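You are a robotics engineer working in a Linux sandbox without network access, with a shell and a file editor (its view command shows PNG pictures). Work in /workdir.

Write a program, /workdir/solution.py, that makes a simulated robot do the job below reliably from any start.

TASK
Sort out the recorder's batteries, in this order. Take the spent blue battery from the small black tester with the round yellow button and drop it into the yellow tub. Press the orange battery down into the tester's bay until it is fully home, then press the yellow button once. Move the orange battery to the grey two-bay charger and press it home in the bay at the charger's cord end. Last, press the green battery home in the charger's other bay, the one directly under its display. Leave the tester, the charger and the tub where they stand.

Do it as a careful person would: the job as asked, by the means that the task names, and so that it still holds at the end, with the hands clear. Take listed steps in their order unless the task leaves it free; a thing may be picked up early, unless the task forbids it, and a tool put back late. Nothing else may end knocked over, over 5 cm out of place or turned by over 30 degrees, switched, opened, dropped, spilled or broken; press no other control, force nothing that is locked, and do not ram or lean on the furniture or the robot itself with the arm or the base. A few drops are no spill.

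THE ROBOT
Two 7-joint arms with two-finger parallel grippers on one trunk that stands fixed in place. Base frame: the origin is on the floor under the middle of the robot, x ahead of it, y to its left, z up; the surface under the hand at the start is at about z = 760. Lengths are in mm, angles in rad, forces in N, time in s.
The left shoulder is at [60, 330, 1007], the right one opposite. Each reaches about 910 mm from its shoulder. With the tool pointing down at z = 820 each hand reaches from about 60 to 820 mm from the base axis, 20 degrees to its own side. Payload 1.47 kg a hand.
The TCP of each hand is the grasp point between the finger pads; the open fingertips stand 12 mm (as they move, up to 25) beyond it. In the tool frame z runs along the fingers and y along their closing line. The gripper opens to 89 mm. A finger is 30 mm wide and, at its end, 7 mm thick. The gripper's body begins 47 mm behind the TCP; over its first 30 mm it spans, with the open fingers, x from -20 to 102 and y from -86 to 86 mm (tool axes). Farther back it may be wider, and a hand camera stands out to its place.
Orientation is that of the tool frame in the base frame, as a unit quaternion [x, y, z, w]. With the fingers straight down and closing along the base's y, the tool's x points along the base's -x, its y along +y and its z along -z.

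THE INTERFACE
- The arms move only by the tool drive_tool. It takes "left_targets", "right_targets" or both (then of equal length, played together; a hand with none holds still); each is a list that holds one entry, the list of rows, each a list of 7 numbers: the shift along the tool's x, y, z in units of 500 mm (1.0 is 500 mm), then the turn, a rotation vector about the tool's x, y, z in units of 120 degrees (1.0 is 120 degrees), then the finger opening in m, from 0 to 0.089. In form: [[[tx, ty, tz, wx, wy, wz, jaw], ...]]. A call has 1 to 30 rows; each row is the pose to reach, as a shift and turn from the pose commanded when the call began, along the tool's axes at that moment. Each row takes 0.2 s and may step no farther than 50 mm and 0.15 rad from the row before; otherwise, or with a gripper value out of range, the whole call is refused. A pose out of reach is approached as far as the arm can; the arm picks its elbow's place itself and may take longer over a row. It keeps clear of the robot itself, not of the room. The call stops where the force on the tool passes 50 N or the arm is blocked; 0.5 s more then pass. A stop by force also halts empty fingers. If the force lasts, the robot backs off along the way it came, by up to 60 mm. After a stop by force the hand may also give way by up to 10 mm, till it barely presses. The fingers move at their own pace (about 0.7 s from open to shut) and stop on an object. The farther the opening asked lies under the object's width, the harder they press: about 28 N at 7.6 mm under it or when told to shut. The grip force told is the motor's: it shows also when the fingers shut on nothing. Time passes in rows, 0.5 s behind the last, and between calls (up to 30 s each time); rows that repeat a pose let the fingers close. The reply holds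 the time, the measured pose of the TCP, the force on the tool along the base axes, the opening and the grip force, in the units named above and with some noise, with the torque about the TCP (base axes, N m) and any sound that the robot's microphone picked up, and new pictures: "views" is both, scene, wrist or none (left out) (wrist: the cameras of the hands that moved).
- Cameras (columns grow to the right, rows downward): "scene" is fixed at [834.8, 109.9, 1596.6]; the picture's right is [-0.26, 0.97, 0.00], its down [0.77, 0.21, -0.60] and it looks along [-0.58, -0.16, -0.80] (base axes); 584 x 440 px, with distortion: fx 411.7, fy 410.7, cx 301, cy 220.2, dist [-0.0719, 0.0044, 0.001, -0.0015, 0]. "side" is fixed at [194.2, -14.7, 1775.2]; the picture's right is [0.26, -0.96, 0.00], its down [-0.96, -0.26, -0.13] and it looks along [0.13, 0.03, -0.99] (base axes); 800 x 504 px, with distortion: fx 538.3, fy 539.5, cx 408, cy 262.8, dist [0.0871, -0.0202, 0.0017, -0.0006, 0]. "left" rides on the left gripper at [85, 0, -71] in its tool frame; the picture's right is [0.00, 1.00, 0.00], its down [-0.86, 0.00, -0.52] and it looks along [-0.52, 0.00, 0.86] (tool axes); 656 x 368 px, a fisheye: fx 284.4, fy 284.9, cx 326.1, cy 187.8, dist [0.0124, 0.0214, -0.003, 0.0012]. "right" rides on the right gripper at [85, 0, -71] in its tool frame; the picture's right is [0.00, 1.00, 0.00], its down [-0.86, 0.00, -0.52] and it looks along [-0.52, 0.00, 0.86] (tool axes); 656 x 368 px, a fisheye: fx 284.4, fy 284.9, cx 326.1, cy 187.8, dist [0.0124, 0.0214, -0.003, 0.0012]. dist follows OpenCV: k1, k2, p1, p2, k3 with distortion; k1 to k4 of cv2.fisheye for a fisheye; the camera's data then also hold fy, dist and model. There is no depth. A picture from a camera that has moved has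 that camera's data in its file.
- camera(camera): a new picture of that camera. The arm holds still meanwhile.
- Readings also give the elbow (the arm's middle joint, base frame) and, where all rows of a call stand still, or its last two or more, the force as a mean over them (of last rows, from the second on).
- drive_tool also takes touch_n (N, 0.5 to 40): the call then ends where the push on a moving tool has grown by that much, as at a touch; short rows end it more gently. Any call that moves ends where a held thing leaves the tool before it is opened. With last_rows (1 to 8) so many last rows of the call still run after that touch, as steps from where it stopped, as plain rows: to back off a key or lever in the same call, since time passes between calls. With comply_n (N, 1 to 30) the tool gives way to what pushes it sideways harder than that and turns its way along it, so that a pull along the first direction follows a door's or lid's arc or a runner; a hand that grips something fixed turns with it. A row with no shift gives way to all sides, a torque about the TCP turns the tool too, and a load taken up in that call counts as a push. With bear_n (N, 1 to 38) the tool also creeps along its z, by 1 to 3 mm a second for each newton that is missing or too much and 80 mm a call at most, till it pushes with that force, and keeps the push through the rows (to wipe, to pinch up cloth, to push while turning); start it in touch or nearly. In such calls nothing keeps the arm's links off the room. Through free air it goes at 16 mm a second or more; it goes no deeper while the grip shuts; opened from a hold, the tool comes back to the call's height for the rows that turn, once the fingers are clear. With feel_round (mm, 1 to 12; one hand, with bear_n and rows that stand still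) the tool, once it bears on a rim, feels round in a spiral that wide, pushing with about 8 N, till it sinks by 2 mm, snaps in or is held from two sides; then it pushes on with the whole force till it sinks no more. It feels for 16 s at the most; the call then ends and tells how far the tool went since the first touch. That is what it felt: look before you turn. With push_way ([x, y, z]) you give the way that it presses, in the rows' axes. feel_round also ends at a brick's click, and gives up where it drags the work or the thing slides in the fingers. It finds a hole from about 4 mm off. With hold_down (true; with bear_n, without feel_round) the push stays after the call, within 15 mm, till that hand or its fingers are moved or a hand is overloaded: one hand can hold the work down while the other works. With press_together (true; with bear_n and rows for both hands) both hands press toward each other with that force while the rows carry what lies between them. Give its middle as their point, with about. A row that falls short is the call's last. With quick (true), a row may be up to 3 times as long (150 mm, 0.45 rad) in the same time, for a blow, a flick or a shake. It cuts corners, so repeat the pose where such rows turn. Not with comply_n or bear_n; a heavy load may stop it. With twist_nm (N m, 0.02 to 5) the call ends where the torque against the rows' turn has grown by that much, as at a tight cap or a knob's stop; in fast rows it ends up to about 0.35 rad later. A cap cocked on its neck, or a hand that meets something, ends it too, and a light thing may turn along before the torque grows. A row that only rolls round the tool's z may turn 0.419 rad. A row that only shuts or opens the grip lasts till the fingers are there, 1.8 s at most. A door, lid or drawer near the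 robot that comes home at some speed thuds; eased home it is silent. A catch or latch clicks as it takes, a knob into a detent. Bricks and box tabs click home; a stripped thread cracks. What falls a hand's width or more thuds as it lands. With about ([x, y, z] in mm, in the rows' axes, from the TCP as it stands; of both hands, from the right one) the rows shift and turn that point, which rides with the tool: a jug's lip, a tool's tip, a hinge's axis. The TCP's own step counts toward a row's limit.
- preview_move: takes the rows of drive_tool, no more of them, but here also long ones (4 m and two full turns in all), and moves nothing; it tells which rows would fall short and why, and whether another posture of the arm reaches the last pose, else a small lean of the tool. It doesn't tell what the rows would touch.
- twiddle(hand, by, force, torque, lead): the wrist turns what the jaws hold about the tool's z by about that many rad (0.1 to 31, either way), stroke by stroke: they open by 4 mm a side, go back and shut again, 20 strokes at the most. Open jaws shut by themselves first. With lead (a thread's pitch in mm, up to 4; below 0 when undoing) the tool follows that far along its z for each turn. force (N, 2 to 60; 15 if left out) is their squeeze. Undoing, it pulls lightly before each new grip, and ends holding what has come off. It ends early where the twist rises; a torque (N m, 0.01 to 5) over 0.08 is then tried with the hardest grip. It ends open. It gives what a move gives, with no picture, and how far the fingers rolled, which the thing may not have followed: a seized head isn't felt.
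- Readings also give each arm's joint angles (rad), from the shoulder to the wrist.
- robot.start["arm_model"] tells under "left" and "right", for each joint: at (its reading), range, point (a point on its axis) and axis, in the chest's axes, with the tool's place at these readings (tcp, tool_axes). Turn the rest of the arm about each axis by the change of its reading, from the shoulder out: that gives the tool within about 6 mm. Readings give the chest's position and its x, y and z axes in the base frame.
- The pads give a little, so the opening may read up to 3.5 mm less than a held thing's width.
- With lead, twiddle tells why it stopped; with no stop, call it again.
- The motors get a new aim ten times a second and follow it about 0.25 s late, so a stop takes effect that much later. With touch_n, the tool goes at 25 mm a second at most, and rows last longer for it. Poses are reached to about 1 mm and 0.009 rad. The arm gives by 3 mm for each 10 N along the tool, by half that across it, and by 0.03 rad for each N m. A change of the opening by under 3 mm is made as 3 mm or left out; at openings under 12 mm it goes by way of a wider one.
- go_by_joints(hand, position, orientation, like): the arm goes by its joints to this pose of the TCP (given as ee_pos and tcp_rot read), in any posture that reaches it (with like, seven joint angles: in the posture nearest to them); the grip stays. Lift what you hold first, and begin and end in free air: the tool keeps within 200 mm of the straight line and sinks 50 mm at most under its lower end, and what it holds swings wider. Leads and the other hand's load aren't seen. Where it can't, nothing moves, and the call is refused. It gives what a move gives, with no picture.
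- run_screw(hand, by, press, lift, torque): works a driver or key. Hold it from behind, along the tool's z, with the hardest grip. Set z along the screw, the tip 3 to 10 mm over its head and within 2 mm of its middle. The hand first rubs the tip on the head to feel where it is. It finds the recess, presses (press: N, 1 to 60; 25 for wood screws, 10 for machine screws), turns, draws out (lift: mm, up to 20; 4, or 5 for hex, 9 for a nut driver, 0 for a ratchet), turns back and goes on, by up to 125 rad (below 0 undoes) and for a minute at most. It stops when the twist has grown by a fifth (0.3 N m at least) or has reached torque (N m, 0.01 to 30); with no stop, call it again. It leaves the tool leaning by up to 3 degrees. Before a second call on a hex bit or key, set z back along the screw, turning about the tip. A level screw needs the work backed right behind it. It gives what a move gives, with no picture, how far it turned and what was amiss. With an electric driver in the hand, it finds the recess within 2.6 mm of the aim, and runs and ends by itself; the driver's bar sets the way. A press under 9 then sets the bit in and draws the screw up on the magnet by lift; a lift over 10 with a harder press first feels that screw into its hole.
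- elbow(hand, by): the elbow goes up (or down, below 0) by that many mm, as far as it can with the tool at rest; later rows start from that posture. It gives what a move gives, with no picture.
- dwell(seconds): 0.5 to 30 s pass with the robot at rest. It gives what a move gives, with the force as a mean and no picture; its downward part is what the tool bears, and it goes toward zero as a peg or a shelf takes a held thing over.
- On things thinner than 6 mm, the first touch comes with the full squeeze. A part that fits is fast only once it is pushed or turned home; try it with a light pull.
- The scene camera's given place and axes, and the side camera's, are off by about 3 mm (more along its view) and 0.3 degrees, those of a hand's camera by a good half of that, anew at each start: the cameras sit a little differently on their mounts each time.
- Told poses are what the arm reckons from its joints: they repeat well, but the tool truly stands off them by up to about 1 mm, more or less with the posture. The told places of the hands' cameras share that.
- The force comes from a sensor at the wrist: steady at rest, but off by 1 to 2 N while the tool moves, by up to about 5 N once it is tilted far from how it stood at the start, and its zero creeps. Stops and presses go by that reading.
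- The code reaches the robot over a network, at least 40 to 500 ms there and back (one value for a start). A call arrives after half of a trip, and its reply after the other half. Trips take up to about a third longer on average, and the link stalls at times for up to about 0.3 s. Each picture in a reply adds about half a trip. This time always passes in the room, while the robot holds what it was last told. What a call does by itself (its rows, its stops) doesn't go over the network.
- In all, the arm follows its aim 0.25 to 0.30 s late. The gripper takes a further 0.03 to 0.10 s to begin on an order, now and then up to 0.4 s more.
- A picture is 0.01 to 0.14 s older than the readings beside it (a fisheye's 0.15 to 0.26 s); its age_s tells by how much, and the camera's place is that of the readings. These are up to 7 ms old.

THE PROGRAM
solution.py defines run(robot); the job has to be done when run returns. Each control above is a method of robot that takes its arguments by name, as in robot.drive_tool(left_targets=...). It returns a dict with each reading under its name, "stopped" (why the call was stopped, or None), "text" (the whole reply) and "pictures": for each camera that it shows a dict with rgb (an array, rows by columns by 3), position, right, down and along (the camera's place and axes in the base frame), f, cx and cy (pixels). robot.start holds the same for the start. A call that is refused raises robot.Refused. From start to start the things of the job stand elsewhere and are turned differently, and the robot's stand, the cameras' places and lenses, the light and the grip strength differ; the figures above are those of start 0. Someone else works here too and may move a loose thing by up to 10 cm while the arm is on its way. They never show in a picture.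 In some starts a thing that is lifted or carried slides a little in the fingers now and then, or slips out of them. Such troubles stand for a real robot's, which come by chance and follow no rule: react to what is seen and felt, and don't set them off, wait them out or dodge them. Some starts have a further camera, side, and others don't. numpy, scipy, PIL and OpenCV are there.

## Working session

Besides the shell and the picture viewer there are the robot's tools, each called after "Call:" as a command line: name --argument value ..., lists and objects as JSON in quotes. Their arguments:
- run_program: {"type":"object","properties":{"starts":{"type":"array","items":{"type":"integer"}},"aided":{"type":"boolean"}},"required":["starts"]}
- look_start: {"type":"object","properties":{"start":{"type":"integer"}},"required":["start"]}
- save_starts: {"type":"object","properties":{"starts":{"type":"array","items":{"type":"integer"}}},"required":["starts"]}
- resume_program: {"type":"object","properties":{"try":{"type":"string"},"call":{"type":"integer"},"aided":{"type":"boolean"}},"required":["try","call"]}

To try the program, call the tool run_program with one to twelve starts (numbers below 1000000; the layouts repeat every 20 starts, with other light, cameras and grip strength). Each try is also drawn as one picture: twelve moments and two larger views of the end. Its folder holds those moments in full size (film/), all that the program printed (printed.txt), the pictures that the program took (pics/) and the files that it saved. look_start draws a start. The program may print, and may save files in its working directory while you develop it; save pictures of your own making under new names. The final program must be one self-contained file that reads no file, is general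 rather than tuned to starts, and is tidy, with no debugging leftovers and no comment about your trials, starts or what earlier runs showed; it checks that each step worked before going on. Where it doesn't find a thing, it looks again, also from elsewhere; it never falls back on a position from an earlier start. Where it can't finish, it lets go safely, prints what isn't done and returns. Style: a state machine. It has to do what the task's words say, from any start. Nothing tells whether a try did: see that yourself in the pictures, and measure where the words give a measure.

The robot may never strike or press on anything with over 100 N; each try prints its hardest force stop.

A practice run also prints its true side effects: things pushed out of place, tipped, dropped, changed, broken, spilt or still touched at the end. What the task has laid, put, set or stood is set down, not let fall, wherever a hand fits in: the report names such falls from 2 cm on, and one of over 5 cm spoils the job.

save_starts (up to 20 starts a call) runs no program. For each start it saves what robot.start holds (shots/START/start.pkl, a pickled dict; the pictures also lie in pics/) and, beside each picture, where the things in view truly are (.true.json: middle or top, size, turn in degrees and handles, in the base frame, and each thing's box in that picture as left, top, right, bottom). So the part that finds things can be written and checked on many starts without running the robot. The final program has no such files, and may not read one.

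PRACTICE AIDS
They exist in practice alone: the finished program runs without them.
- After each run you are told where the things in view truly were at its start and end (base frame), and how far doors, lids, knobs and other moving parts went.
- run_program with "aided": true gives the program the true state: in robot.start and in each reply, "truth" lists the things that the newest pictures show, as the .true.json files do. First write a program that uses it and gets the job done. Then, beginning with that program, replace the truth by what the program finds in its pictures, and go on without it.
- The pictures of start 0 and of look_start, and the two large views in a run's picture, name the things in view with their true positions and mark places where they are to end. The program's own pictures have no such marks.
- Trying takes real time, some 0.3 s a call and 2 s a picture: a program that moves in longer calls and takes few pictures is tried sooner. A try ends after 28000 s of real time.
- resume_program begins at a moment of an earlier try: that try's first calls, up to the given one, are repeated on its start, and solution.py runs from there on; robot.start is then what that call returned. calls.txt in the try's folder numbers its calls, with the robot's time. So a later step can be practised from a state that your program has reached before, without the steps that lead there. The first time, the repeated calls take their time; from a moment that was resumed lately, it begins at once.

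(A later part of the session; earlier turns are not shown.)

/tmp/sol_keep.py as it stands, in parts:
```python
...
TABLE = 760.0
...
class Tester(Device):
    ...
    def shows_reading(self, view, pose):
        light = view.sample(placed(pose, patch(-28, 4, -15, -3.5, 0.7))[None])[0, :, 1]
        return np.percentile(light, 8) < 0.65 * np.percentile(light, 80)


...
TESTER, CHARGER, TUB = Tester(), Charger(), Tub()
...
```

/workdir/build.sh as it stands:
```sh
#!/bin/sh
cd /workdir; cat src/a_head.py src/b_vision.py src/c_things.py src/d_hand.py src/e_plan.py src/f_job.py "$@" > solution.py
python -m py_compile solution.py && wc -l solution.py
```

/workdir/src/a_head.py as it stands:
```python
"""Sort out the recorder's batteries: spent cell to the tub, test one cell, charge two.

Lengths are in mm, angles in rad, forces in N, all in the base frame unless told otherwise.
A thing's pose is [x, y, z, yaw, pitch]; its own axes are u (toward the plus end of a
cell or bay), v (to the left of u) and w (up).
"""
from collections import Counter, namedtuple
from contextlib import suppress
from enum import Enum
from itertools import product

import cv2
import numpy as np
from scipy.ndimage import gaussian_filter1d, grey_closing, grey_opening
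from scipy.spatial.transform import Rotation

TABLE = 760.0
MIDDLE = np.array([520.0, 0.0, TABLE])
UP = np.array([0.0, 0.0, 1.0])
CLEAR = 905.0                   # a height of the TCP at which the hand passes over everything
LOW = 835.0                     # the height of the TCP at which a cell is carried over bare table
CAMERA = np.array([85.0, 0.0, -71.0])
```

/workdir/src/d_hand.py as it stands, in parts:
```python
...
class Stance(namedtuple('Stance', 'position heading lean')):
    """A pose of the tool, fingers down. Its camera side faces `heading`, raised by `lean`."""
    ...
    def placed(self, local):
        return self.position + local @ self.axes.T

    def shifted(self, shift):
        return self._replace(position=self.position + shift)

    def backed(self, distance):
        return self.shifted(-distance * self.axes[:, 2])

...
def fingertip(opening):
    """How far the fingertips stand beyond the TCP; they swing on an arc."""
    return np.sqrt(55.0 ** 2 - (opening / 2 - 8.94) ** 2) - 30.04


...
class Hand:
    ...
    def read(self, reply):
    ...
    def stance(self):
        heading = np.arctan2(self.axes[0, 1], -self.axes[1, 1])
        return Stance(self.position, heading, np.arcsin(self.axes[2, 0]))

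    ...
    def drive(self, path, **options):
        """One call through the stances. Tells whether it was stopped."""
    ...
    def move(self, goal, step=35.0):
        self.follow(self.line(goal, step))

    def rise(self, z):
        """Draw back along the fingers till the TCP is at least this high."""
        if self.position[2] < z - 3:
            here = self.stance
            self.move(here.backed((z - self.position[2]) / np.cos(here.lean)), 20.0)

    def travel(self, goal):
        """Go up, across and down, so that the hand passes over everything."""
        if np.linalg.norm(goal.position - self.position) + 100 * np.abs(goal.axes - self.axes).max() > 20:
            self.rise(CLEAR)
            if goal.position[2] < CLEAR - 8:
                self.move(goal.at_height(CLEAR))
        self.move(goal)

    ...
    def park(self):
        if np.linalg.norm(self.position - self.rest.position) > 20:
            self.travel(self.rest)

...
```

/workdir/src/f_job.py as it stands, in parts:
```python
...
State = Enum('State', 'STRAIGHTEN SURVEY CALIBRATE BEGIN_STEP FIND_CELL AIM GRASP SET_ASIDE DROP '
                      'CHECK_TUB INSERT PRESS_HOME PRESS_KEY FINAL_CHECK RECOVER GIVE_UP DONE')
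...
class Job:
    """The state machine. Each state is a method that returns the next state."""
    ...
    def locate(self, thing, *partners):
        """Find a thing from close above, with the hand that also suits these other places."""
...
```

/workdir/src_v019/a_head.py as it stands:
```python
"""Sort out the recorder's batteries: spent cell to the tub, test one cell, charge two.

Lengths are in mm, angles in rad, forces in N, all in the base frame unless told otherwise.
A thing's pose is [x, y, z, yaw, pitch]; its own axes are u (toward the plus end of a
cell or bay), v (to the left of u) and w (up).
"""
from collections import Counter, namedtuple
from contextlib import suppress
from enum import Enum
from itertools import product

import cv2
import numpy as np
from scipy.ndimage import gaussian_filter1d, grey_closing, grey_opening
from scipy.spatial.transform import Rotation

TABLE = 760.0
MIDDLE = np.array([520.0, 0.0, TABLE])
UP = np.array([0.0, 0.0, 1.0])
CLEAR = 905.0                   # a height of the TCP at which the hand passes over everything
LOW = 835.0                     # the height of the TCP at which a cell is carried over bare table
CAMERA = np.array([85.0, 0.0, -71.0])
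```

```bash
cd /workdir; cat > dev/keytest.py <<'EOF'


PROFILES = {
 'slow05': (*np.arange(3.5, -5.1, -0.5),),
 'slow1': (4, 3, 2, 1, 0, -1, -2, -3, -4, -5),
 'medium': (4, 2, 0, -2, -4, -6),
 'jump': (4, 2.5, 2.5, -6, -6),
 'touchjump': (4, 2.5, 1, 1, -5, -5),
 'tap': (4, 2.5, 2.5, -7),
 'bear': None,
}
def _exp(self):
    out = open('key.txt', 'w')
    rng = np.random.default_rng(1)
    def P(*a): print(*a, file=out, flush=True)
    home = None
    def get():
        pose = self.locate(TESTER)
        key = np.r_[placed(pose, (*TESTER.key, 0))[:2], TABLE + TESTER.height + fingertip(0)]
        self.hand.jaw = 0
        down = Stance(key, pose[3] - np.pi / 2, 0)
        self.hand.travel(down.backed(30))
        return down
    for rnd in range(40):
        down = get(); hand = self.hand
        home = down.position if home is None else home
        if np.linalg.norm(home - down.position) > 15:
            hand.move(down.backed(7))
            hand.drive([down.backed(b) for b in (4, 2, 0, -2)] + [down.backed(-2).shifted((home - down.position) * k / 10) for k in range(1, 11)])
            hand.rise(830)
            down = get()
        P('down', down.position, hand.side, hand.joints)
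        for k in range(2):
            for name in rng.permutation(list(PROFILES)):
                d = down.shifted(rng.uniform(-1, 1, 3) * [1, 1, 0.4])
                hand.move(d.backed(7))
                if name == 'bear':
                    hand.drive([d.backed(4)] * 8, bear_n=12)
                    a, st = hand.reply['text'].count('click'), hand.reply['stopped']
                    z = hand.position[2] - down.position[2]; F = hand.reply[hand.side + '_force'][2]
                    hand.drive([hand.stance.backed(b) for b in (11, 20)])
                    P(name, a + hand.reply['text'].count('click'), 'ST' if st else '-', a, f'{z:.1f} {F}')
                else:
                    hand.drive([d.backed(b) for b in (*PROFILES[name], 6, 15)])
                    P(name, hand.reply['text'].count('click'), 'ST' if hand.reply['stopped'] else '-')
    hand.park()
    return State.DONE
Job.begin_step = _exp
EOF
./build.sh dev/keytest.py
```

```text
1381 solution.py
```

Call:
run_program --starts '[50,45,61,67]'

```text
start 50: the program ran to its end; ended at 2764 s after 1661 calls; force stops 11, the hardest at 50 N; side effects: none; picture: runs/029_start50/film.png
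truly, at the start (base frame, mm): alkaline battery middle [519.0, -140.0, 779.0], turned 90.0 degrees; used battery tub middle [313.0, -121.0, 803.0], turned -65.0 degrees; rechargeable battery middle [432.0, -81.0, 767.0], turned 42.0 degrees; tester bay top [519.0, -140.0, 771.0], turned 90.0 degrees; test key middle [549.0, -119.0, 781.0], slid to -0.0 (shut 0.0, open 1.0); rear charger bay top [437.0, -2.0, 777.0], turned 94.0 degrees; rechargeable battery middle [492.0, 115.0, 767.0], turned 171.0 degrees; front charger bay top [459.0, 0.0, 777.0], turned 94.0 degrees; battery charger plug middle [287.0, 62.0, 828.0], turned 90.0 degrees; card backup drive plug middle [287.0, 158.0, 828.0], turned 90.0 degrees; headphones middle [371.0, -300.0, 800.0], turned 90.0 degrees; battery charger cord middle [344.0, 31.0, 768.0]; card backup drive cord middle [350.0, 182.0, 768.0]; copy key middle [504.0, 198.0, 792.0], slid to -0.0 (shut 0.0, open 1.0); battery charger middle [465.0, 0.0, 773.0], turned 94.0 degrees; card backup drive middle [480.0, 200.0, 776.0], turned 85.0 degrees
truly, at the end (base frame, mm): alkaline battery middle [546.0, -138.0, 779.0], turned 115.0 degrees; used battery tub middle [313.0, -121.0, 803.0], turned -65.0 degrees; rechargeable battery middle [432.0, -81.0, 767.0], turned 42.0 degrees; tester bay top [547.0, -138.0, 771.0], turned 116.0 degrees; test key middle [565.0, -106.0, 781.0], slid to -0.0 (shut 0.0, open 1.0); rear charger bay top [437.0, -2.0, 777.0], turned 94.0 degrees; rechargeable battery middle [492.0, 115.0, 767.0], turned 171.0 degrees; front charger bay top [459.0, 0.0, 777.0], turned 94.0 degrees; headphones middle [371.0, -300.0, 800.0], turned 90.0 degrees; card backup drive plug middle [287.0, 158.0, 828.0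], turned 90.0 degrees; card backup drive cord middle [350.0, 182.0, 768.0]; headphone cable middle [379.0, -519.0, 762.0]; copy key middle [504.0, 198.0, 792.0], slid to -0.0 (shut 0.0, open 1.0); card backup drive middle [480.0, 200.0, 776.0], turned 85.0 degrees; battery charger plug middle [287.0, 62.0, 828.0], turned 90.0 degrees; headphone plug middle [496.0, -590.0, 764.0], turned 90.0 degrees
truly, parts that move: test key slides from 0 (shut) to 1 (open) mm: -0 at the start, -0 to 1.2 on the way, -0 at the end; copy key slides from 0 (shut) to 1 (open) mm: -0 at the start, -0 to -0 on the way, -0 at the end; power switch slides from 0 (shut) to 9 (open) mm: 0 at the start, 0 to 0 on the way, 0 at the end

start 45: the program ran to its end; ended at 2555 s after 1499 calls; force stops 4, the hardest at 50 N; side effects: none; picture: runs/029_start45/film.png
truly, at the start (base frame, mm): alkaline battery middle [519.0, -140.0, 779.0], turned 90.0 degrees; used battery tub middle [276.0, -147.0, 803.0], turned 167.0 degrees; rechargeable battery middle [394.0, -148.0, 767.0], turned 27.0 degrees; tester bay top [519.0, -140.0, 771.0], turned 90.0 degrees; test key middle [549.0, -119.0, 781.0], slid to -0.0 (shut 0.0, open 1.0); rear charger bay top [437.0, -2.0, 777.0], turned 94.0 degrees; rechargeable battery middle [585.0, 44.0, 767.0], turned 66.0 degrees; front charger bay top [459.0, 0.0, 777.0], turned 94.0 degrees; battery charger plug middle [287.0, 62.0, 828.0], turned 90.0 degrees; card backup drive plug middle [287.0, 158.0, 828.0], turned 90.0 degrees; headphones middle [371.0, -300.0, 800.0], turned 90.0 degrees; battery charger cord middle [344.0, 31.0, 768.0]; copy key middle [504.0, 198.0, 792.0], slid to -0.0 (shut 0.0, open 1.0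); card backup drive cord middle [350.0, 182.0, 768.0]; card backup drive middle [480.0, 200.0, 776.0], turned 85.0 degrees; battery charger middle [465.0, 0.0, 773.0], turned 94.0 degrees
truly, at the end (base frame, mm): alkaline battery middle [514.0, -136.0, 779.0], turned 95.0 degrees; used battery tub middle [276.0, -147.0, 803.0], turned 167.0 degrees; rechargeable battery middle [394.0, -148.0, 767.0], turned 27.0 degrees; tester bay top [514.0, -136.0, 771.0], turned 95.0 degrees; test key middle [542.0, -112.0, 781.0], slid to -0.0 (shut 0.0, open 1.0); rear charger bay top [437.0, -2.0, 777.0], turned 94.0 degrees; rechargeable battery middle [585.0, 44.0, 767.0], turned 66.0 degrees; front charger bay top [459.0, 0.0, 777.0], turned 94.0 degrees; headphones middle [371.0, -300.0, 800.0], turned 90.0 degrees; card backup drive plug middle [287.0, 158.0, 828.0], turned 90.0 degrees; card backup drive cord middle [350.0, 182.0, 768.0]; headphone cable middle [379.0, -520.0, 762.0]; copy key middle [504.0, 198.0, 792.0], slid to -0.0 (shut 0.0, open 1.0); card backup drive middle [480.0, 200.0, 776.0], turned 85.0 degrees; battery charger plug middle [287.0, 62.0, 828.0], turned 90.0 degrees; headphone plug middle [496.0, -590.0, 764.0], turned 90.0 degrees
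truly, parts that move: test key slides from 0 (shut) to 1 (open) mm: -0 at the start, -0 to 1.2 on the way, -0 at the end; copy key slides from 0 (shut) to 1 (open) mm: -0 at the start, -0 to -0 on the way, -0 at the end; power switch slides from 0 (shut) to 9 (open) mm: 0 at the start, 0 to 0 on the way, 0 at the end

start 61: the program ran to its end; ended at 2666 s after 1661 calls; force stops 5, the hardest at 50 N; side effects: tester was pushed out of place; picture: runs/029_start61/film.png
truly, at the start (base frame, mm): alkaline battery middle [519.0, -190.0, 779.0], turned 90.0 degrees; used battery tub middle [324.0, -133.0, 803.0], turned 103.0 degrees; rechargeable battery middle [421.0, -221.0, 767.0], turned 49.0 degrees; tester bay top [519.0, -190.0, 771.0], turned 90.0 degrees; test key middle [549.0, -169.0, 781.0], slid to -0.0 (shut 0.0, open 1.0); rear charger bay top [437.0, -52.0, 777.0], turned 94.0 degrees; rechargeable battery middle [524.0, 20.0, 767.0], turned 20.0 degrees; front charger bay top [459.0, -50.0, 777.0], turned 94.0 degrees; battery charger plug middle [287.0, 12.0, 828.0], turned 90.0 degrees; card backup drive plug middle [287.0, 108.0, 828.0], turned 90.0 degrees; battery charger cord middle [344.0, -19.0, 768.0]; copy key middle [504.0, 148.0, 792.0], slid to -0.0 (shut 0.0, open 1.0); card backup drive cord middle [350.0, 132.0, 768.0]; battery charger middle [465.0, -50.0, 773.0], turned 94.0 degrees; card backup drive middle [480.0, 150.0, 776.0], turned 85.0 degrees; memory card middle [599.0, 67.0, 761.0], turned 102.0 degrees
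truly, at the end (base frame, mm): alkaline battery middle [557.0, -199.0, 779.0], turned 123.0 degrees; used battery tub middle [324.0, -133.0, 803.0], turned 103.0 degrees; rechargeable battery middle [421.0, -221.0, 767.0], turned 49.0 degrees; tester bay top [558.0, -200.0, 771.0], turned 123.0 degrees; test key middle [572.0, -166.0, 781.0], slid to -0.0 (shut 0.0, open 1.0); rear charger bay top [437.0, -52.0, 777.0], turned 94.0 degrees; rechargeable battery middle [524.0, 20.0, 767.0], turned 20.0 degrees; front charger bay top [459.0, -50.0, 777.0], turned 94.0 degrees; headphones middle [371.0, -350.0, 800.0], turned 90.0 degrees; card backup drive plug middle [287.0, 108.0, 828.0], turned 90.0 degrees; card backup drive cord middle [350.0, 132.0, 768.0]; headphone cable middle [379.0, -570.0, 762.0]; copy key middle [504.0, 148.0, 792.0], slid to -0.0 (shut 0.0, open 1.0); card backup drive middle [480.0, 150.0, 776.0], turned 85.0 degrees; battery charger plug middle [287.0, 12.0, 828.0], turned 90.0 degrees; battery tester middle [576.0, -188.0, 770.0], turned 123.0 degrees
truly, parts that move: test key slides from 0 (shut) to 1 (open) mm: -0 at the start, -0 to 1.2 on the way, -0 at the end; copy key slides from 0 (shut) to 1 (open) mm: -0 at the start, -0 to -0 on the way, -0 at the end; power switch slides from 0 (shut) to 9 (open) mm: 0 at the start, 0 to 0 on the way, 0 at the end

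start 67: the program ran to its end; ended at 5634 s after 3171 calls; force stops 34, the hardest at 50 N; side effects: tester was pushed out of place; picture: runs/029_start67/film.png
truly, at the start (base frame, mm): alkaline battery middle [569.0, -90.0, 779.0], turned 90.0 degrees; used battery tub middle [372.0, -52.0, 803.0], turned 110.0 degrees; rechargeable battery middle [462.0, -57.0, 767.0], turned 89.0 degrees; tester bay top [569.0, -90.0, 771.0], turned 90.0 degrees; test key middle [599.0, -69.0, 781.0], slid to -0.0 (shut 0.0, open 1.0); rear charger bay top [487.0, 48.0, 777.0], turned 94.0 degrees; rechargeable battery middle [701.0, 217.0, 767.0], turned 33.0 degrees; front charger bay top [509.0, 50.0, 777.0], turned 94.0 degrees; battery charger plug middle [337.0, 112.0, 828.0], turned 90.0 degrees; card backup drive plug middle [337.0, 208.0, 828.0], turned 90.0 degrees; headphones middle [421.0, -250.0, 800.0], turned 90.0 degrees; battery charger cord middle [394.0, 81.0, 768.0]; card backup drive cord middle [400.0, 232.0, 768.0]; battery tester middle [590.0, -90.0, 770.0], turned 90.0 degrees; battery charger middle [515.0, 50.0, 773.0], turned 94.0 degrees; copy key middle [554.0, 248.0, 792.0], slid to -0.0 (shut 0.0, open 1.0)
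truly, at the end (base frame, mm): alkaline battery middle [371.0, -54.0, 771.0], turned 129.0 degrees; used battery tub middle [372.0, -52.0, 803.0], turned 110.0 degrees; rechargeable battery middle [558.0, -133.0, 779.0], turned 127.0 degrees; tester bay top [559.0, -133.0, 771.0], turned 127.0 degrees; test key middle [570.0, -99.0, 781.0], slid to -0.0 (shut 0.0, open 1.0); rear charger bay top [487.0, 48.0, 777.0], turned 94.0 degrees; rechargeable battery middle [701.0, 217.0, 767.0], turned 33.0 degrees; front charger bay top [509.0, 50.0, 777.0], turned 94.0 degrees; card backup drive plug middle [337.0, 208.0, 828.0], turned 90.0 degrees; headphones middle [421.0, -250.0, 800.0], turned 90.0 degrees; card backup drive cord middle [400.0, 232.0, 768.0]; battery charger plug middle [337.0, 112.0, 828.0], turned 90.0 degrees; headphone cable middle [429.0, -469.0, 762.0]; card backup drive middle [530.0, 250.0, 776.0], turned 85.0 degrees; copy key middle [554.0, 248.0, 792.0], slid to -0.0 (shut 0.0, open 1.0); battery charger cord middle [394.0, 81.0, 768.0]
truly, parts that move: test key slides from 0 (shut) to 1 (open) mm: -0 at the start, -0 to 1.2 on the way, -0 at the end; copy key slides from 0 (shut) to 1 (open) mm: -0 at the start, -0 to -0 on the way, -0 at the end
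BEGIN_STEP: the right arm fell short
BEGIN_STEP: the right arm fell short
BEGIN_STEP: the right arm fell short
```

```bash
cd /workdir; python - <<'EOF'
import glob,collections
tot=collections.defaultdict(collections.Counter)
for r in sorted(glob.glob('runs/029_*')):
    c=collections.defaultdict(collections.Counter)
    for l in open(r+'/key.txt'):
        w=l.split()
        if w[0]=='down' or len(w)<3: continue
        for d in (c,tot):
            d[w[0]]['n']+=1; d[w[0]]['c'+w[1]]+=w[1]!='1'; d[w[0]]['ST']+=w[2]=='ST'
    print(r,{k:{a:b for a,b in v.items() if b} for k,v in sorted(c.items())})
for k,v in tot.items(): print(k,dict(v))
EOF
grep -h "^bear" runs/029_start50/key.txt | head -5;  grep -h "^bear [02]" runs/029_*/key.txt | head
```

```text
runs/029_start45 {'bear': {'n': 80, 'ST': 2, 'c2': 2}, 'jump': {'n': 80}, 'medium': {'n': 80}, 'slow05': {'n': 80}, 'slow1': {'n': 80}, 'tap': {'n': 80, 'ST': 2, 'c2': 2}, 'touchjump': {'n': 80}}
runs/029_start50 {'bear': {'n': 80, 'ST': 6, 'c2': 14}, 'jump': {'n': 80, 'ST': 1, 'c2': 5}, 'medium': {'n': 80, 'c2': 7}, 'slow05': {'n': 80, 'ST': 1, 'c3': 4, 'c2': 11}, 'slow1': {'n': 80, 'c2': 16, 'c3': 2}, 'tap': {'n': 80, 'ST': 3, 'c2': 7}, 'touchjump': {'n': 80, 'c2': 4}}
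runs/029_start61 {'bear': {'n': 80, 'ST': 1, 'c2': 23, 'c3': 2, 'c4': 1}, 'jump': {'n': 80, 'ST': 1, 'c2': 8}, 'medium': {'n': 80, 'c3': 2, 'c2': 11}, 'slow05': {'n': 80, 'ST': 1, 'c2': 13, 'c3': 4}, 'slow1': {'n': 80, 'c2': 15, 'c3': 1}, 'tap': {'n': 80, 'ST': 2, 'c2': 7}, 'touchjump': {'n': 80, 'c2': 7}}
runs/029_start67 {'bear': {'n': 80, 'ST': 10, 'c2': 8, 'c3': 3}, 'jump': {'n': 80, 'ST': 3, 'c2': 2}, 'medium': {'n': 80, 'ST': 1, 'c2': 6}, 'slow05': {'n': 80, 'ST': 4, 'c2': 3}, 'slow1': {'n': 80, 'ST': 3, 'c2': 2}, 'tap': {'n': 80, 'ST': 1, 'c2': 1}, 'touchjump': {'n': 80}}
tap {'n': 320, 'c1': 0, 'ST': 8, 'c2': 17}
slow05 {'n': 320, 'c1': 0, 'ST': 6, 'c3': 8, 'c2': 27}
slow1 {'n': 320, 'c1': 0, 'ST': 3, 'c2': 33, 'c3': 3}
touchjump {'n': 320, 'c1': 0, 'ST': 0, 'c2': 11}
medium {'n': 320, 'c1': 0, 'ST': 1, 'c2': 24, 'c3': 2}
bear {'n': 320, 'c1': 0, 'ST': 19, 'c2': 47, 'c3': 5, 'c4': 1}
jump {'n': 320, 'c1': 0, 'ST': 5, 'c2': 15}
bear 1 - 1 0.4 10.5
bear 1 - 1 0.5 13.5
bear 1 - 1 0.3 12.1
bear 1 - 1 0.4 13.2
bear 1 - 1 0.3 13.2
bear 2 ST 2 0.7 1.2
bear 2 ST 2 1.6 0.7
bear 2 - 2 -0.2 11.2
bear 2 - 2 -0.4 10.9
bear 2 - 2 -0.2 12.6
bear 2 ST 2 1.6 1.8
bear 2 - 2 -0.2 12.0
bear 2 ST 2 2.1 1.6
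bear 2 - 2 0.6 9.9
bear 2 ST 2 0.9 1.7
```

```bash
cd /workdir; python - <<'EOF'
import glob,collections
for r in sorted(glob.glob('runs/029_*'))[1:]:
    print(r); cur=None; rows=[]
    for l in open(r+'/key.txt'):
        w=l.split()
        if w[0]=='down': cur=[l.strip()[5:],0,0]; rows.append(cur); continue
        if len(w)<3 or not w[0][0].isalpha(): cur[0]+=l.strip(); continue
        cur[1]+=w[1]!='1'; cur[2]+=w[2]=='ST'
    import re
    for c in rows:
        v=[float(x) for x in re.findall(r'-?\d+\.\d*',c[0])]
        print('  ',' '.join(f'{x:.0f}' for x in v[:2]),'|',' '.join(f'{x:.2f}' for x in v[3:]),'|',c[1],c[2])
EOF
```

```text
runs/029_start50
   550 -120 | -0.16 0.45 0.62 1.95 -0.33 0.85 0.64 | 1 1
   557 -117 | -0.15 0.47 0.61 1.91 -0.35 0.87 0.63 | 0 0
   551 -120 | -0.18 0.46 0.65 1.94 -0.36 0.86 0.65 | 3 0
   560 -115 | -0.19 0.50 0.67 1.89 -0.40 0.88 0.65 | 3 0
   551 -119 | -0.27 0.50 0.75 1.93 -0.44 0.88 0.68 | 1 0
   561 -114 | -0.30 0.56 0.80 1.88 -0.50 0.92 0.70 | 2 0
   551 -119 | -0.41 0.57 0.92 1.93 -0.57 0.93 0.75 | 2 0
   561 -112 | -0.37 0.60 0.89 1.88 -0.57 0.94 0.74 | 2 1
   551 -117 | -1.87 -0.61 2.16 1.92 0.63 0.95 -0.06 | 3 0
   559 -115 | -1.90 -0.63 2.18 1.88 0.64 0.96 -0.08 | 4 0
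   551 -118 | -1.88 -0.61 2.17 1.92 0.62 0.95 -0.10 | 2 0
   561 -118 | -1.92 -0.63 2.20 1.88 0.62 0.96 -0.10 | 2 0
   551 -119 | -0.35 0.54 0.84 1.93 -0.50 0.90 0.64 | 3 1
   557 -115 | -0.35 0.57 0.86 1.90 -0.53 0.93 0.64 | 0 0
   551 -119 | -0.41 0.58 0.92 1.92 -0.58 0.94 0.67 | 3 0
   560 -113 | -0.37 0.61 0.90 1.87 -0.58 0.95 0.66 | 0 0
   551 -119 | -1.88 -0.61 2.16 1.92 0.62 0.95 -0.15 | 2 1
   559 -119 | -1.90 -0.64 2.17 1.89 0.63 0.97 -0.16 | 3 1
   551 -119 | -0.40 0.57 0.91 1.93 -0.56 0.92 0.63 | 0 0
   561 -114 | -0.37 0.61 0.89 1.87 -0.58 0.95 0.62 | 5 1
   551 -119 | -0.41 0.57 0.92 1.93 -0.57 0.92 0.61 | 2 0
   560 -116 | -0.38 0.60 0.90 1.88 -0.57 0.94 0.59 | 2 0
   552 -119 | -1.90 -0.59 2.20 1.92 0.59 0.94 -0.19 | 2 0
   563 -115 | -1.95 -0.62 2.24 1.87 0.59 0.95 -0.20 | 4 2
   552 -120 | -0.42 0.58 0.93 1.92 -0.59 0.93 0.58 | 1 0
   561 -115 | -0.37 0.59 0.88 1.89 -0.56 0.93 0.53 | 3 1
   551 -119 | -0.42 0.59 0.93 1.92 -0.59 0.94 0.53 | 2 1
   559 -113 | -1.86 -0.67 2.13 1.87 0.68 0.99 -0.32 | 3 0
   552 -119 | -1.89 -0.61 2.17 1.92 0.61 0.95 -0.29 | 0 0
   562 -116 | -1.91 -0.64 2.19 1.87 0.63 0.97 -0.30 | 1 1
   552 -120 | -1.91 -0.59 2.20 1.92 0.60 0.94 -0.31 | 1 0
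   562 -117 | -0.36 0.59 0.88 1.88 -0.56 0.94 0.45 | 1 0
   551 -121 | -0.43 0.59 0.95 1.93 -0.59 0.93 0.45 | 0 0
   558 -114 | -0.36 0.59 0.88 1.89 -0.56 0.94 0.43 | 0 0
   552 -119 | -0.42 0.59 0.93 1.92 -0.58 0.93 0.43 | 0 0
   559 -113 | -0.39 0.61 0.92 1.88 -0.59 0.94 0.43 | 1 0
   551 -120 | -0.38 0.55 0.87 1.93 -0.53 0.91 0.37 | 1 0
   561 -116 | -0.38 0.61 0.91 1.87 -0.58 0.95 0.37 | 1 0
   551 -119 | -0.42 0.58 0.93 1.92 -0.58 0.93 0.38 | 3 0
   560 -115 | -0.39 0.61 0.92 1.88 -0.59 0.94 0.36 | 1 0
runs/029_start61
   550 -170 | -0.02 0.34 0.35 2.03 -0.16 0.80 0.43 | 0 0
   561 -165 | -0.05 0.38 0.40 1.98 -0.20 0.81 0.46 | 1 0
   552 -170 | -0.05 0.35 0.39 2.02 -0.18 0.81 0.45 | 2 0
   563 -166 | -0.04 0.38 0.38 1.98 -0.19 0.81 0.43 | 3 0
   552 -170 | -0.11 0.36 0.45 2.02 -0.21 0.81 0.44 | 2 0
   562 -167 | -0.05 0.38 0.39 1.98 -0.19 0.81 0.41 | 1 0
   551 -169 | -0.09 0.35 0.43 2.03 -0.20 0.79 0.39 | 2 0
   562 -164 | -0.07 0.39 0.42 1.98 -0.21 0.81 0.38 | 4 0
   551 -169 | -0.09 0.36 0.43 2.02 -0.21 0.80 0.34 | 5 0
   561 -165 | -0.11 0.39 0.46 1.98 -0.22 0.81 0.34 | 4 0
   551 -169 | -0.11 0.35 0.45 2.03 -0.21 0.81 0.30 | 5 0
   560 -167 | -0.12 0.39 0.47 1.99 -0.24 0.82 0.31 | 3 0
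   551 -168 | -0.14 0.37 0.48 2.02 -0.24 0.81 0.29 | 1 0
   562 -165 | -0.11 0.40 0.47 1.97 -0.24 0.83 0.29 | 3 0
   551 -169 | -0.15 0.36 0.49 2.03 -0.22 0.80 0.25 | 1 0
   560 -166 | -0.16 0.40 0.51 1.98 -0.27 0.83 0.28 | 2 0
   550 -169 | -0.21 0.37 0.56 2.03 -0.26 0.81 0.27 | 1 0
   560 -166 | -0.16 0.40 0.52 1.98 -0.26 0.83 0.27 | 5 0
   551 -169 | -0.22 0.39 0.57 2.02 -0.28 0.82 0.26 | 4 0
   562 -165 | -0.22 0.42 0.59 1.97 -0.30 0.84 0.26 | 2 1
   550 -170 | -0.26 0.39 0.61 2.02 -0.31 0.83 0.26 | 2 0
   559 -166 | -0.26 0.42 0.62 1.98 -0.32 0.83 0.25 | 1 0
   552 -169 | -0.32 0.41 0.68 2.01 -0.35 0.83 0.25 | 3 2
   558 -167 | -0.31 0.43 0.68 1.99 -0.36 0.84 0.24 | 2 0
   551 -170 | -0.42 0.44 0.79 2.02 -0.42 0.84 0.27 | 2 1
   561 -165 | -0.42 0.50 0.81 1.96 -0.47 0.88 0.29 | 1 0
   551 -168 | -0.50 0.49 0.89 2.00 -0.51 0.87 0.30 | 4 1
   561 -164 | -0.48 0.54 0.89 1.95 -0.53 0.90 0.29 | 3 0
   552 -169 | -0.55 0.53 0.95 2.00 -0.55 0.89 0.28 | 3 0
   562 -165 | -0.52 0.56 0.93 1.95 -0.57 0.92 0.28 | 0 0
   551 -169 | -1.92 -0.55 2.15 2.00 0.58 0.91 -0.52 | 3 0
   564 -170 | -0.51 0.55 0.91 1.95 -0.56 0.91 0.25 | 3 0
   551 -169 | -0.56 0.53 0.96 2.00 -0.56 0.90 0.22 | 1 0
   560 -164 | -0.53 0.57 0.95 1.95 -0.58 0.93 0.23 | 1 0
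   550 -169 | -0.49 0.49 0.88 2.01 -0.50 0.87 0.15 | 1 0
   561 -167 | -0.50 0.53 0.90 1.96 -0.53 0.90 0.16 | 3 0
   551 -169 | -1.91 -0.56 2.13 2.00 0.60 0.92 -0.62 | 3 0
   561 -167 | -1.95 -0.59 2.16 1.95 0.61 0.93 -0.64 | 2 0
   551 -169 | -1.92 -0.56 2.15 2.00 0.59 0.91 -0.64 | 2 0
   561 -168 | -1.98 -0.57 2.20 1.95 0.58 0.92 -0.64 | 3 0
runs/029_start67
   572 -90 | 0.18 0.48 0.29 1.81 -0.17 0.87 0.42 | 1 1
   566 -99 | 0.20 0.45 0.26 1.85 -0.15 0.86 0.39 | 2 0
   573 -90 | 0.22 0.48 0.25 1.81 -0.15 0.87 0.40 | 0 0
   567 -94 | 0.22 0.46 0.24 1.83 -0.13 0.87 0.38 | 0 0
   572 -90 | 0.24 0.48 0.23 1.81 -0.13 0.87 0.37 | 1 1
   563 -95 | 0.25 0.44 0.21 1.86 -0.12 0.85 0.36 | 0 0
   572 -90 | 0.25 0.48 0.21 1.81 -0.13 0.87 0.36 | 0 0
   565 -96 | 0.25 0.45 0.20 1.85 -0.11 0.85 0.34 | 0 0
   571 -90 | 0.26 0.47 0.21 1.81 -0.12 0.87 0.35 | 0 0
   567 -97 | 0.26 0.45 0.20 1.84 -0.11 0.86 0.32 | 0 0
   573 -90 | 0.27 0.48 0.19 1.80 -0.12 0.87 0.33 | 0 0
   568 -96 | 0.26 0.45 0.19 1.84 -0.10 0.85 0.30 | 2 1
   573 -90 | 0.27 0.48 0.19 1.80 -0.12 0.87 0.30 | 2 2
   569 -95 | 0.26 0.46 0.19 1.83 -0.11 0.86 0.28 | 1 2
   569 -98 | 0.26 0.45 0.19 1.84 -0.10 0.85 0.27 | 0 0
   572 -92 | 0.27 0.47 0.19 1.82 -0.11 0.86 0.26 | 0 0
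   569 -99 | 0.27 0.45 0.18 1.84 -0.10 0.86 0.25 | 1 1
   572 -91 | 0.27 0.47 0.19 1.81 -0.11 0.87 0.25 | 0 0
   567 -95 | 0.27 0.45 0.19 1.84 -0.11 0.86 0.24 | 3 2
   572 -90 | 0.27 0.47 0.19 1.81 -0.12 0.87 0.23 | 0 0
   568 -93 | 0.27 0.46 0.19 1.83 -0.11 0.87 0.22 | 0 0
   562 -96 | 0.26 0.44 0.20 1.86 -0.11 0.85 0.20 | 0 1
   572 -91 | 0.25 0.48 0.20 1.81 -0.11 0.87 0.19 | 0 0
   564 -95 | 0.26 0.45 0.20 1.85 -0.11 0.85 0.17 | 0 0
   573 -90 | 0.26 0.47 0.20 1.81 -0.12 0.87 0.16 | 1 0
   569 -94 | 0.26 0.46 0.20 1.83 -0.12 0.86 0.14 | 0 0
   562 -97 | 0.26 0.44 0.20 1.87 -0.11 0.85 0.11 | 2 1
   572 -91 | 0.26 0.47 0.20 1.81 -0.12 0.86 0.11 | 1 0
   564 -99 | 0.25 0.44 0.20 1.86 -0.12 0.85 0.10 | 1 1
   572 -91 | 0.26 0.47 0.20 1.82 -0.12 0.86 0.10 | 0 0
   565 -96 | 0.25 0.45 0.20 1.85 -0.12 0.85 0.08 | 0 0
   564 -100 | 0.25 0.44 0.20 1.87 -0.11 0.84 0.06 | 0 0
   572 -91 | 0.26 0.47 0.20 1.81 -0.12 0.87 0.06 | 0 0
   568 -95 | 0.26 0.46 0.20 1.83 -0.12 0.86 0.04 | 1 1
   564 -100 | 0.25 0.44 0.20 1.87 -0.11 0.84 0.01 | 1 0
   561 -105 | 0.24 0.43 0.20 1.88 -0.11 0.84 -0.02 | 1 1
   571 -90 | 0.26 0.47 0.21 1.81 -0.12 0.87 -0.03 | 1 1
   564 -97 | 0.25 0.44 0.20 1.86 -0.11 0.85 -0.07 | 3 5
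   572 -90 | 0.26 0.48 0.20 1.81 -0.12 0.87 -0.08 | 0 1
   572 -94 | 0.26 0.47 0.20 1.82 -0.12 0.86 -0.10 | 0 0
```

```bash
cd /workdir; cat > dev/keytest.py <<'EOF'


def _exp(self):
    out = open('key.txt', 'w')
    rng = np.random.default_rng(1)
    def P(*a): print(*a, file=out, flush=True)
    home = None
    def get():
        pose = self.locate(TESTER)
        P('down reading', TESTER.shows_reading(self.view, pose))
        key = np.r_[placed(pose, (*TESTER.key, 0))[:2], TABLE + TESTER.height + fingertip(0)]
        self.hand.jaw = 0
        down = Stance(key, pose[3] - np.pi / 2, 0)
        self.hand.travel(down.backed(30))
        return down
    def step(*ds):
        hand.read(hand.robot.drive_tool(**{hand.side + '_targets': [[[0, 0, d / 500, 0, 0, 0, 0] for d in ds]]}))
        return hand.reply['text'].count('click')
    for rnd in range(20):
        down = get(); hand = self.hand
        home = down.position if home is None else home
        if np.linalg.norm(home - down.position) > 25:
            hand.move(down.backed(7))
            hand.drive([down.backed(b) for b in (4, 2, 0, -2)] + [down.backed(-2).shifted((home - down.position) * k / 10) for k in range(1, 11)])
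            hand.rise(830)
            down = get()
        names = ['step'] if rnd == 0 else list(rng.permutation(['step', 'step+1', 'open3', 'open5', 'lean5', 'turn5'] * 2 + ['step', 'step+1']))
        for name in names:
            d = down.shifted(rng.uniform(-1, 1, 3) * [1, 1, 0.4])
            if name == 'turn5': d = d._replace(heading=d.heading + 0.8)
            if name == 'lean5':
                e = d._replace(lean=0.15)
                d = e.shifted(d.placed(np.array([0, 0, fingertip(0)])) - e.placed(np.array([-10, 0, fingertip(0)])))
            hand.move(d.backed(12)); hand.move(d.backed(4))
            t0 = hand.reply['text'].count('click')
            if name.startswith('step'):
                for k in range(14):
                    n = step(1.0)
                    if n: break
                z = hand.position[2] - down.position[2]; F = hand.reply[hand.side + '_force'][2]; st = hand.reply['stopped']
                m = step(1, -9, -18) if name == 'step+1' else step(-9, -18)
                P(name, t0 + n + m, 'ST' if st or hand.reply['stopped'] else '-', n, m, f'k{k} z{z:.1f} F{F}')
            else:
                n = step(*range(1, 5 + int(name[-1])))
                z = hand.position[2] - d.position[2]; F = hand.reply[hand.side + '_force']; st = hand.reply['stopped']
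                m = step(-11, -20)
                P(name, t0 + n + m, 'ST' if st or hand.reply['stopped'] else '-', n, m, f'z{z:.1f} F{F}')
    hand.park()
    return State.DONE
Job.begin_step = _exp
EOF
./build.sh dev/keytest.py; cat > dev/keysum.py <<'EOF'
import sys,collections
tot=collections.defaultdict(collections.Counter)
for r in sys.argv[1:]:
    c=collections.defaultdict(collections.Counter)
    for l in open(r+'/key.txt'):
        w=l.split()
        if w[0]=='down' or len(w)<3: continue
        for d in (c,tot):
            d[w[0]]['n']+=1; d[w[0]]['c'+w[1]]+=w[1]!='1'; d[w[0]]['ST']+=w[2]=='ST'
    print(r,{k:{a:b for a,b in v.items() if b} for k,v in sorted(c.items())})
for k,v in sorted(tot.items()): print(k,{a:b for a,b in v.items() if b})
EOF
```

```text
1383 solution.py
```

Call:
run_program --starts '[61,50]'

```text
start 61: the program ran to its end; ended at 1970 s after 1736 calls; force stops 0; side effects: none; picture: runs/030_start61/film.png
truly, at the start (base frame, mm): alkaline battery middle [519.0, -190.0, 779.0], turned 90.0 degrees; used battery tub middle [324.0, -133.0, 803.0], turned 103.0 degrees; rechargeable battery middle [421.0, -221.0, 767.0], turned 49.0 degrees; tester bay top [519.0, -190.0, 771.0], turned 90.0 degrees; test key middle [549.0, -169.0, 781.0], slid to -0.0 (shut 0.0, open 1.0); rear charger bay top [437.0, -52.0, 777.0], turned 94.0 degrees; rechargeable battery middle [524.0, 20.0, 767.0], turned 20.0 degrees; front charger bay top [459.0, -50.0, 777.0], turned 94.0 degrees; battery charger plug middle [287.0, 12.0, 828.0], turned 90.0 degrees; card backup drive plug middle [287.0, 108.0, 828.0], turned 90.0 degrees; battery charger cord middle [344.0, -19.0, 768.0]; copy key middle [504.0,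 148.0, 792.0], slid to -0.0 (shut 0.0, open 1.0); card backup drive cord middle [350.0, 132.0, 768.0]; battery charger middle [465.0, -50.0, 773.0], turned 94.0 degrees; card backup drive middle [480.0, 150.0, 776.0], turned 85.0 degrees; memory card middle [599.0, 67.0, 761.0], turned 102.0 degrees
truly, at the end (base frame, mm): alkaline battery middle [532.0, -193.0, 779.0], turned 101.0 degrees; used battery tub middle [324.0, -133.0, 803.0], turned 103.0 degrees; rechargeable battery middle [421.0, -221.0, 767.0], turned 49.0 degrees; tester bay top [533.0, -194.0, 771.0], turned 101.0 degrees; test key middle [559.0, -168.0, 781.0], slid to -0.0 (shut 0.0, open 1.0); rear charger bay top [437.0, -52.0, 777.0], turned 94.0 degrees; rechargeable battery middle [524.0, 20.0, 767.0], turned 20.0 degrees; front charger bay top [459.0, -50.0, 777.0], turned 94.0 degrees; headphones middle [371.0, -350.0, 800.0], turned 90.0 degrees; card backup drive plug middle [287.0, 108.0, 828.0], turned 90.0 degrees; card backup drive cord middle [350.0, 132.0, 768.0]; headphone cable middle [379.0, -570.0, 762.0]; copy key middle [504.0, 148.0, 792.0], slid to -0.0 (shut 0.0, open 1.0); card backup drive middle [480.0, 150.0, 776.0], turned 85.0 degrees; battery tester middle [554.0, -190.0, 770.0], turned 101.0 degrees; battery charger plug middle [287.0, 12.0, 828.0], turned 90.0 degrees
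truly, parts that move: test key slides from 0 (shut) to 1 (open) mm: -0 at the start, -0 to 1.2 on the way, -0 at the end; copy key slides from 0 (shut) to 1 (open) mm: -0 at the start, -0 to -0 on the way, -0 at the end; power switch slides from 0 (shut) to 9 (open) mm: 0 at the start, 0 to 0 on the way, 0 at the end

start 50: the program ran to its end; ended at 2017 s after 1665 calls; force stops 0; side effects: none; picture: runs/030_start50/film.png
truly, at the start (base frame, mm): alkaline battery middle [519.0, -140.0, 779.0], turned 90.0 degrees; used battery tub middle [313.0, -121.0, 803.0], turned -65.0 degrees; rechargeable battery middle [432.0, -81.0, 767.0], turned 42.0 degrees; tester bay top [519.0, -140.0, 771.0], turned 90.0 degrees; test key middle [549.0, -119.0, 781.0], slid to -0.0 (shut 0.0, open 1.0); rear charger bay top [437.0, -2.0, 777.0], turned 94.0 degrees; rechargeable battery middle [492.0, 115.0, 767.0], turned 171.0 degrees; front charger bay top [459.0, 0.0, 777.0], turned 94.0 degrees; battery charger plug middle [287.0, 62.0, 828.0], turned 90.0 degrees; card backup drive plug middle [287.0, 158.0, 828.0], turned 90.0 degrees; headphones middle [371.0, -300.0, 800.0], turned 90.0 degrees; battery charger cord middle [344.0, 31.0, 768.0]; card backup drive cord middle [350.0, 182.0, 768.0]; copy key middle [504.0, 198.0, 792.0], slid to -0.0 (shut 0.0, open 1.0); battery charger middle [465.0, 0.0, 773.0], turned 94.0 degrees; card backup drive middle [480.0, 200.0, 776.0], turned 85.0 degrees
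truly, at the end (base frame, mm): alkaline battery middle [540.0, -135.0, 779.0], turned 90.0 degrees; used battery tub middle [313.0, -121.0, 803.0], turned -65.0 degrees; rechargeable battery middle [432.0, -81.0, 767.0], turned 42.0 degrees; tester bay top [540.0, -134.0, 771.0], turned 90.0 degrees; test key middle [570.0, -113.0, 781.0], slid to -0.0 (shut 0.0, open 1.0); rear charger bay top [437.0, -2.0, 777.0], turned 94.0 degrees; rechargeable battery middle [492.0, 115.0, 767.0], turned 171.0 degrees; front charger bay top [459.0, 0.0, 777.0], turned 94.0 degrees; headphones middle [371.0, -300.0, 800.0], turned 90.0 degrees; card backup drive plug middle [287.0, 158.0, 828.0], turned 90.0 degrees; card backup drive cord middle [350.0, 182.0, 768.0]; headphone cable middle [379.0, -519.0, 762.0]; copy key middle [504.0, 198.0, 792.0], slid to -0.0 (shut 0.0, open 1.0); card backup drive middle [480.0, 200.0, 776.0], turned 85.0 degrees; battery charger plug middle [287.0, 62.0, 828.0], turned 90.0 degrees; headphone plug middle [496.0, -590.0, 764.0], turned 90.0 degrees
truly, parts that move: test key slides from 0 (shut) to 1 (open) mm: -0 at the start, -0 to 1.2 on the way, -0 at the end; copy key slides from 0 (shut) to 1 (open) mm: -0 at the start, -0 to -0 on the way, -0 at the end
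```

```bash
cd /workdir; python dev/keysum.py runs/030_*; head -32 runs/030_start61/key.txt; grep -h -v "^down" runs/030_*/key.txt | awk '$2!=1' | head -40
```

```text
runs/030_start50 {'lean5': {'n': 38}, 'open3': {'n': 38}, 'open5': {'n': 38}, 'step': {'n': 58}, 'step+1': {'n': 57}, 'turn5': {'n': 38}}
runs/030_start61 {'lean5': {'n': 38, 'c0': 4}, 'open3': {'n': 38, 'c2': 8}, 'open5': {'n': 38, 'c2': 11}, 'step': {'n': 58}, 'step+1': {'n': 57}, 'turn5': {'n': 38, 'c3': 2, 'c2': 9}}
lean5 {'n': 76, 'c0': 4}
open3 {'n': 76, 'c2': 8}
open5 {'n': 76, 'c2': 11}
step {'n': 116}
step+1 {'n': 114}
turn5 {'n': 76, 'c3': 2, 'c2': 9}
down reading False
step 1 - 1 0 k3 z1.0 F3.5
down reading True
step+1 1 - 1 0 k3 z1.0 F3.4
turn5 1 - 1 0 z0.3 F[-2.7, -1.1, 9.6]
step+1 1 - 1 0 k3 z0.9 F3.5
step 1 - 1 0 k3 z1.0 F3.7
step 1 - 1 0 k5 z0.4 F5.8
lean5 1 - 1 0 z1.2 F[-1.9, 0.4, 9.3]
step+1 1 - 1 0 k4 z0.7 F4.1
open5 1 - 1 0 z0.1 F[-2.1, -0.8, 9.2]
lean5 1 - 1 0 z1.4 F[-3.3, -0.5, 10.9]
turn5 1 - 1 0 z0.6 F[-3.1, -1.5, 11.5]
open3 1 - 1 0 z0.2 F[-1.4, 1.0, 5.4]
step 1 - 1 0 k5 z0.5 F4.6
open5 1 - 1 0 z0.6 F[-2.1, -0.1, 9.5]
open3 1 - 1 0 z0.0 F[-0.8, -0.3, 5.0]
down reading True
step+1 1 - 1 0 k5 z0.5 F5.6
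open3 1 - 1 0 z0.5 F[-1.7, 0.4, 7.2]
turn5 1 - 1 0 z0.0 F[-1.8, 0.6, 9.5]
lean5 1 - 1 0 z0.7 F[-1.9, 0.3, 9.2]
open5 1 - 1 0 z0.7 F[-2.1, 0.6, 9.2]
open3 1 - 1 0 z-0.2 F[-0.7, -0.1, 5.7]
step 1 - 1 0 k4 z0.7 F4.1
open5 1 - 1 0 z0.1 F[-1.8, 0.3, 9.3]
step 1 - 1 0 k3 z0.9 F3.7
step+1 1 - 1 0 k5 z0.4 F5.5
lean5 1 - 1 0 z1.2 F[-3.5, -0.7, 11.6]
turn5 1 - 1 0 z0.4 F[-2.7, -1.1, 10.3]
step+1 1 - 1 0 k4 z0.6 F4.5
step 1 - 1 0 k5 z0.7 F4.7
lean5 0 - 0 0 z0.7 F[-3.2, 0.0, 11.0]
turn5 3 - 3 0 z-0.1 F[-1.9, -0.1, 9.3]
open5 2 - 2 0 z0.6 F[-2.4, -1.0, 10.0]
open3 2 - 2 0 z0.2 F[-1.4, -0.9, 7.5]
open5 2 - 2 0 z0.6 F[-1.2, 0.1, 10.8]
open5 2 - 2 0 z0.3 F[-2.0, -1.4, 9.4]
open3 2 - 2 0 z0.2 F[-0.4, -0.5, 5.8]
open3 2 - 2 0 z0.3 F[-1.6, 0.6, 7.9]
open3 2 - 2 0 z0.5 F[-0.2, 0.9, 5.6]
turn5 2 - 2 0 z0.5 F[-2.8, -1.0, 11.7]
open5 2 - 2 0 z0.2 F[-1.8, -1.0, 9.9]
turn5 2 - 2 0 z0.4 F[-1.7, -0.7, 10.0]
lean5 0 - 0 0 z1.2 F[-3.3, -0.2, 12.3]
turn5 2 - 2 0 z0.5 F[-1.6, -0.7, 13.2]
turn5 2 - 2 0 z0.1 F[-1.1, -0.4, 10.7]
open3 2 - 2 0 z0.2 F[0.2, 0.0, 5.6]
lean5 0 - 0 0 z0.9 F[-1.1, 0.2, 11.7]
open5 2 - 2 0 z0.6 F[-2.0, 0.7, 9.8]
open3 2 - 2 0 z-0.1 F[0.4, 0.4, 6.2]
turn5 2 - 2 0 z0.1 F[-2.1, 1.5, 10.2]
open5 2 - 2 0 z-0.0 F[-2.4, 0.2, 10.6]
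turn5 2 - 2 0 z0.0 F[-1.8, 1.8, 10.2]
turn5 2 - 2 0 z-0.2 F[-2.2, 0.5, 9.7]
open5 2 - 2 0 z-0.1 F[-1.4, 2.0, 9.2]
open3 2 - 2 0 z-0.1 F[-1.9, 1.5, 6.8]
open5 2 - 2 0 z-0.2 F[-2.5, 0.8, 9.4]
open3 2 - 2 0 z-0.0 F[-1.8, 1.2, 6.5]
turn5 2 - 2 0 z0.2 F[-2.9, 0.6, 10.0]
open5 2 - 2 0 z0.1 F[-2.8, 0.7, 10.6]
lean5 0 - 0 0 z0.9 F[-2.8, 0.9, 11.7]
turn5 2 - 2 0 z0.6 F[-2.2, 0.4, 10.3]
open5 2 - 2 0 z0.1 F[-2.5, 0.8, 10.2]
turn5 3 - 3 0 z-0.1 F[-1.8, 1.8, 10.3]
open5 2 - 2 0 z-0.2 F[-2.1, 0.6, 11.2]
```

```bash
cd /workdir; awk '/^down/{printf "\n"; next} {printf "%s:%s ", substr($1,1,1) substr($1,length($1)), $2}' runs/030_start61/key.txt; echo; grep -h "^step" runs/030_*/key.txt | awk '{print $6}' | sort | uniq -c;  grep -h "^step" runs/030_*/key.txt | awk '{print $7}' | sort | uniq -c | tr '\n' ' '; grep -h "^step" runs/030_*/key.txt | awk '{print substr($8,2)}' | sort -n | sed -n '1p;115p;$p'
```

```text
sp:1 
s1:1 t5:1 s1:1 sp:1 sp:1 l5:1 s1:1 o5:1 l5:1 t5:1 o3:1 sp:1 o5:1 o3:1 
s1:1 o3:1 t5:1 l5:1 o5:1 o3:1 sp:1 o5:1 sp:1 s1:1 l5:1 t5:1 s1:1 sp:1 
s1:1 t5:1 sp:1 s1:1 l5:1 t5:1 sp:1 o5:1 sp:1 o3:1 o5:1 l5:0 o3:1 s1:1 
s1:1 o3:1 s1:1 l5:1 t5:1 t5:3 o5:1 sp:1 o5:1 l5:1 s1:1 o3:1 sp:1 sp:1 

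s1:1 sp:1 l5:1 sp:1 s1:1 o5:2 o3:2 sp:1 t5:1 t5:1 s1:1 l5:1 o3:1 o5:2 
s1:1 t5:1 sp:1 o3:1 sp:1 o5:2 o3:2 sp:1 l5:1 l5:1 t5:1 s1:1 o5:1 s1:1 
o3:2 o5:1 sp:1 sp:1 o3:2 l5:1 sp:1 s1:1 s1:1 t5:2 o5:2 s1:1 t5:2 l5:0 

l5:1 sp:1 t5:1 s1:1 s1:1 o3:1 o3:1 s1:1 sp:1 sp:1 o5:1 o5:1 t5:2 l5:1 
s1:1 sp:1 sp:1 o3:1 o3:1 t5:2 l5:1 sp:1 o5:1 l5:1 s1:1 t5:1 s1:1 o5:1 
sp:1 o3:1 s1:1 sp:1 sp:1 s1:1 o3:2 l5:1 o5:1 s1:1 t5:1 o5:1 l5:0 t5:1 
t5:1 t5:1 sp:1 s1:1 o3:1 o5:2 l5:1 sp:1 o3:2 l5:1 s1:1 sp:1 s1:1 o5:1 

sp:1 l5:1 s1:1 o3:1 s1:1 o5:1 o3:1 l5:1 s1:1 sp:1 t5:2 sp:1 o5:2 t5:1 
l5:1 sp:1 s1:1 l5:1 t5:1 o3:1 o5:1 sp:1 o5:1 s1:1 sp:1 o3:1 s1:1 t5:2 
s1:1 o5:1 l5:1 sp:1 t5:1 o3:1 o3:1 t5:2 sp:1 s1:1 l5:1 s1:1 o5:2 sp:1 
o3:1 l5:1 s1:1 sp:1 sp:1 sp:1 t5:1 s1:1 s1:1 l5:1 o5:1 o3:2 o5:2 t5:1 

l5:1 o3:2 s1:1 t5:2 s1:1 sp:1 l5:1 o5:1 o5:1 s1:1 t5:1 sp:1 sp:1 o3:1 
sp:1 t5:1 sp:1 o5:2 o3:1 s1:1 l5:1 s1:1 o5:1 o3:1 t5:1 sp:1 l5:0 s1:1 
l5:1 t5:2 sp:1 o3:1 l5:1 o5:2 sp:1 s1:1 sp:1 s1:1 s1:1 o3:1 o5:1 t5:3 

o5:1 s1:1 t5:1 t5:1 s1:1 o5:2 s1:1 o3:1 sp:1 o3:1 l5:1 l5:1 sp:1 sp:1 
      4 k2
    103 k3
     88 k4
     35 k5
      1 z-0.0       4 z0.1       9 z0.2       8 z0.3      17 z0.4      11 z0.5      13 z0.6      24 z0.7      20 z0.8      20 z0.9      37 z1.0      17 z1.1      30 z1.2      18 z1.3       1 z1.5 1.3
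3.7
6.7
```

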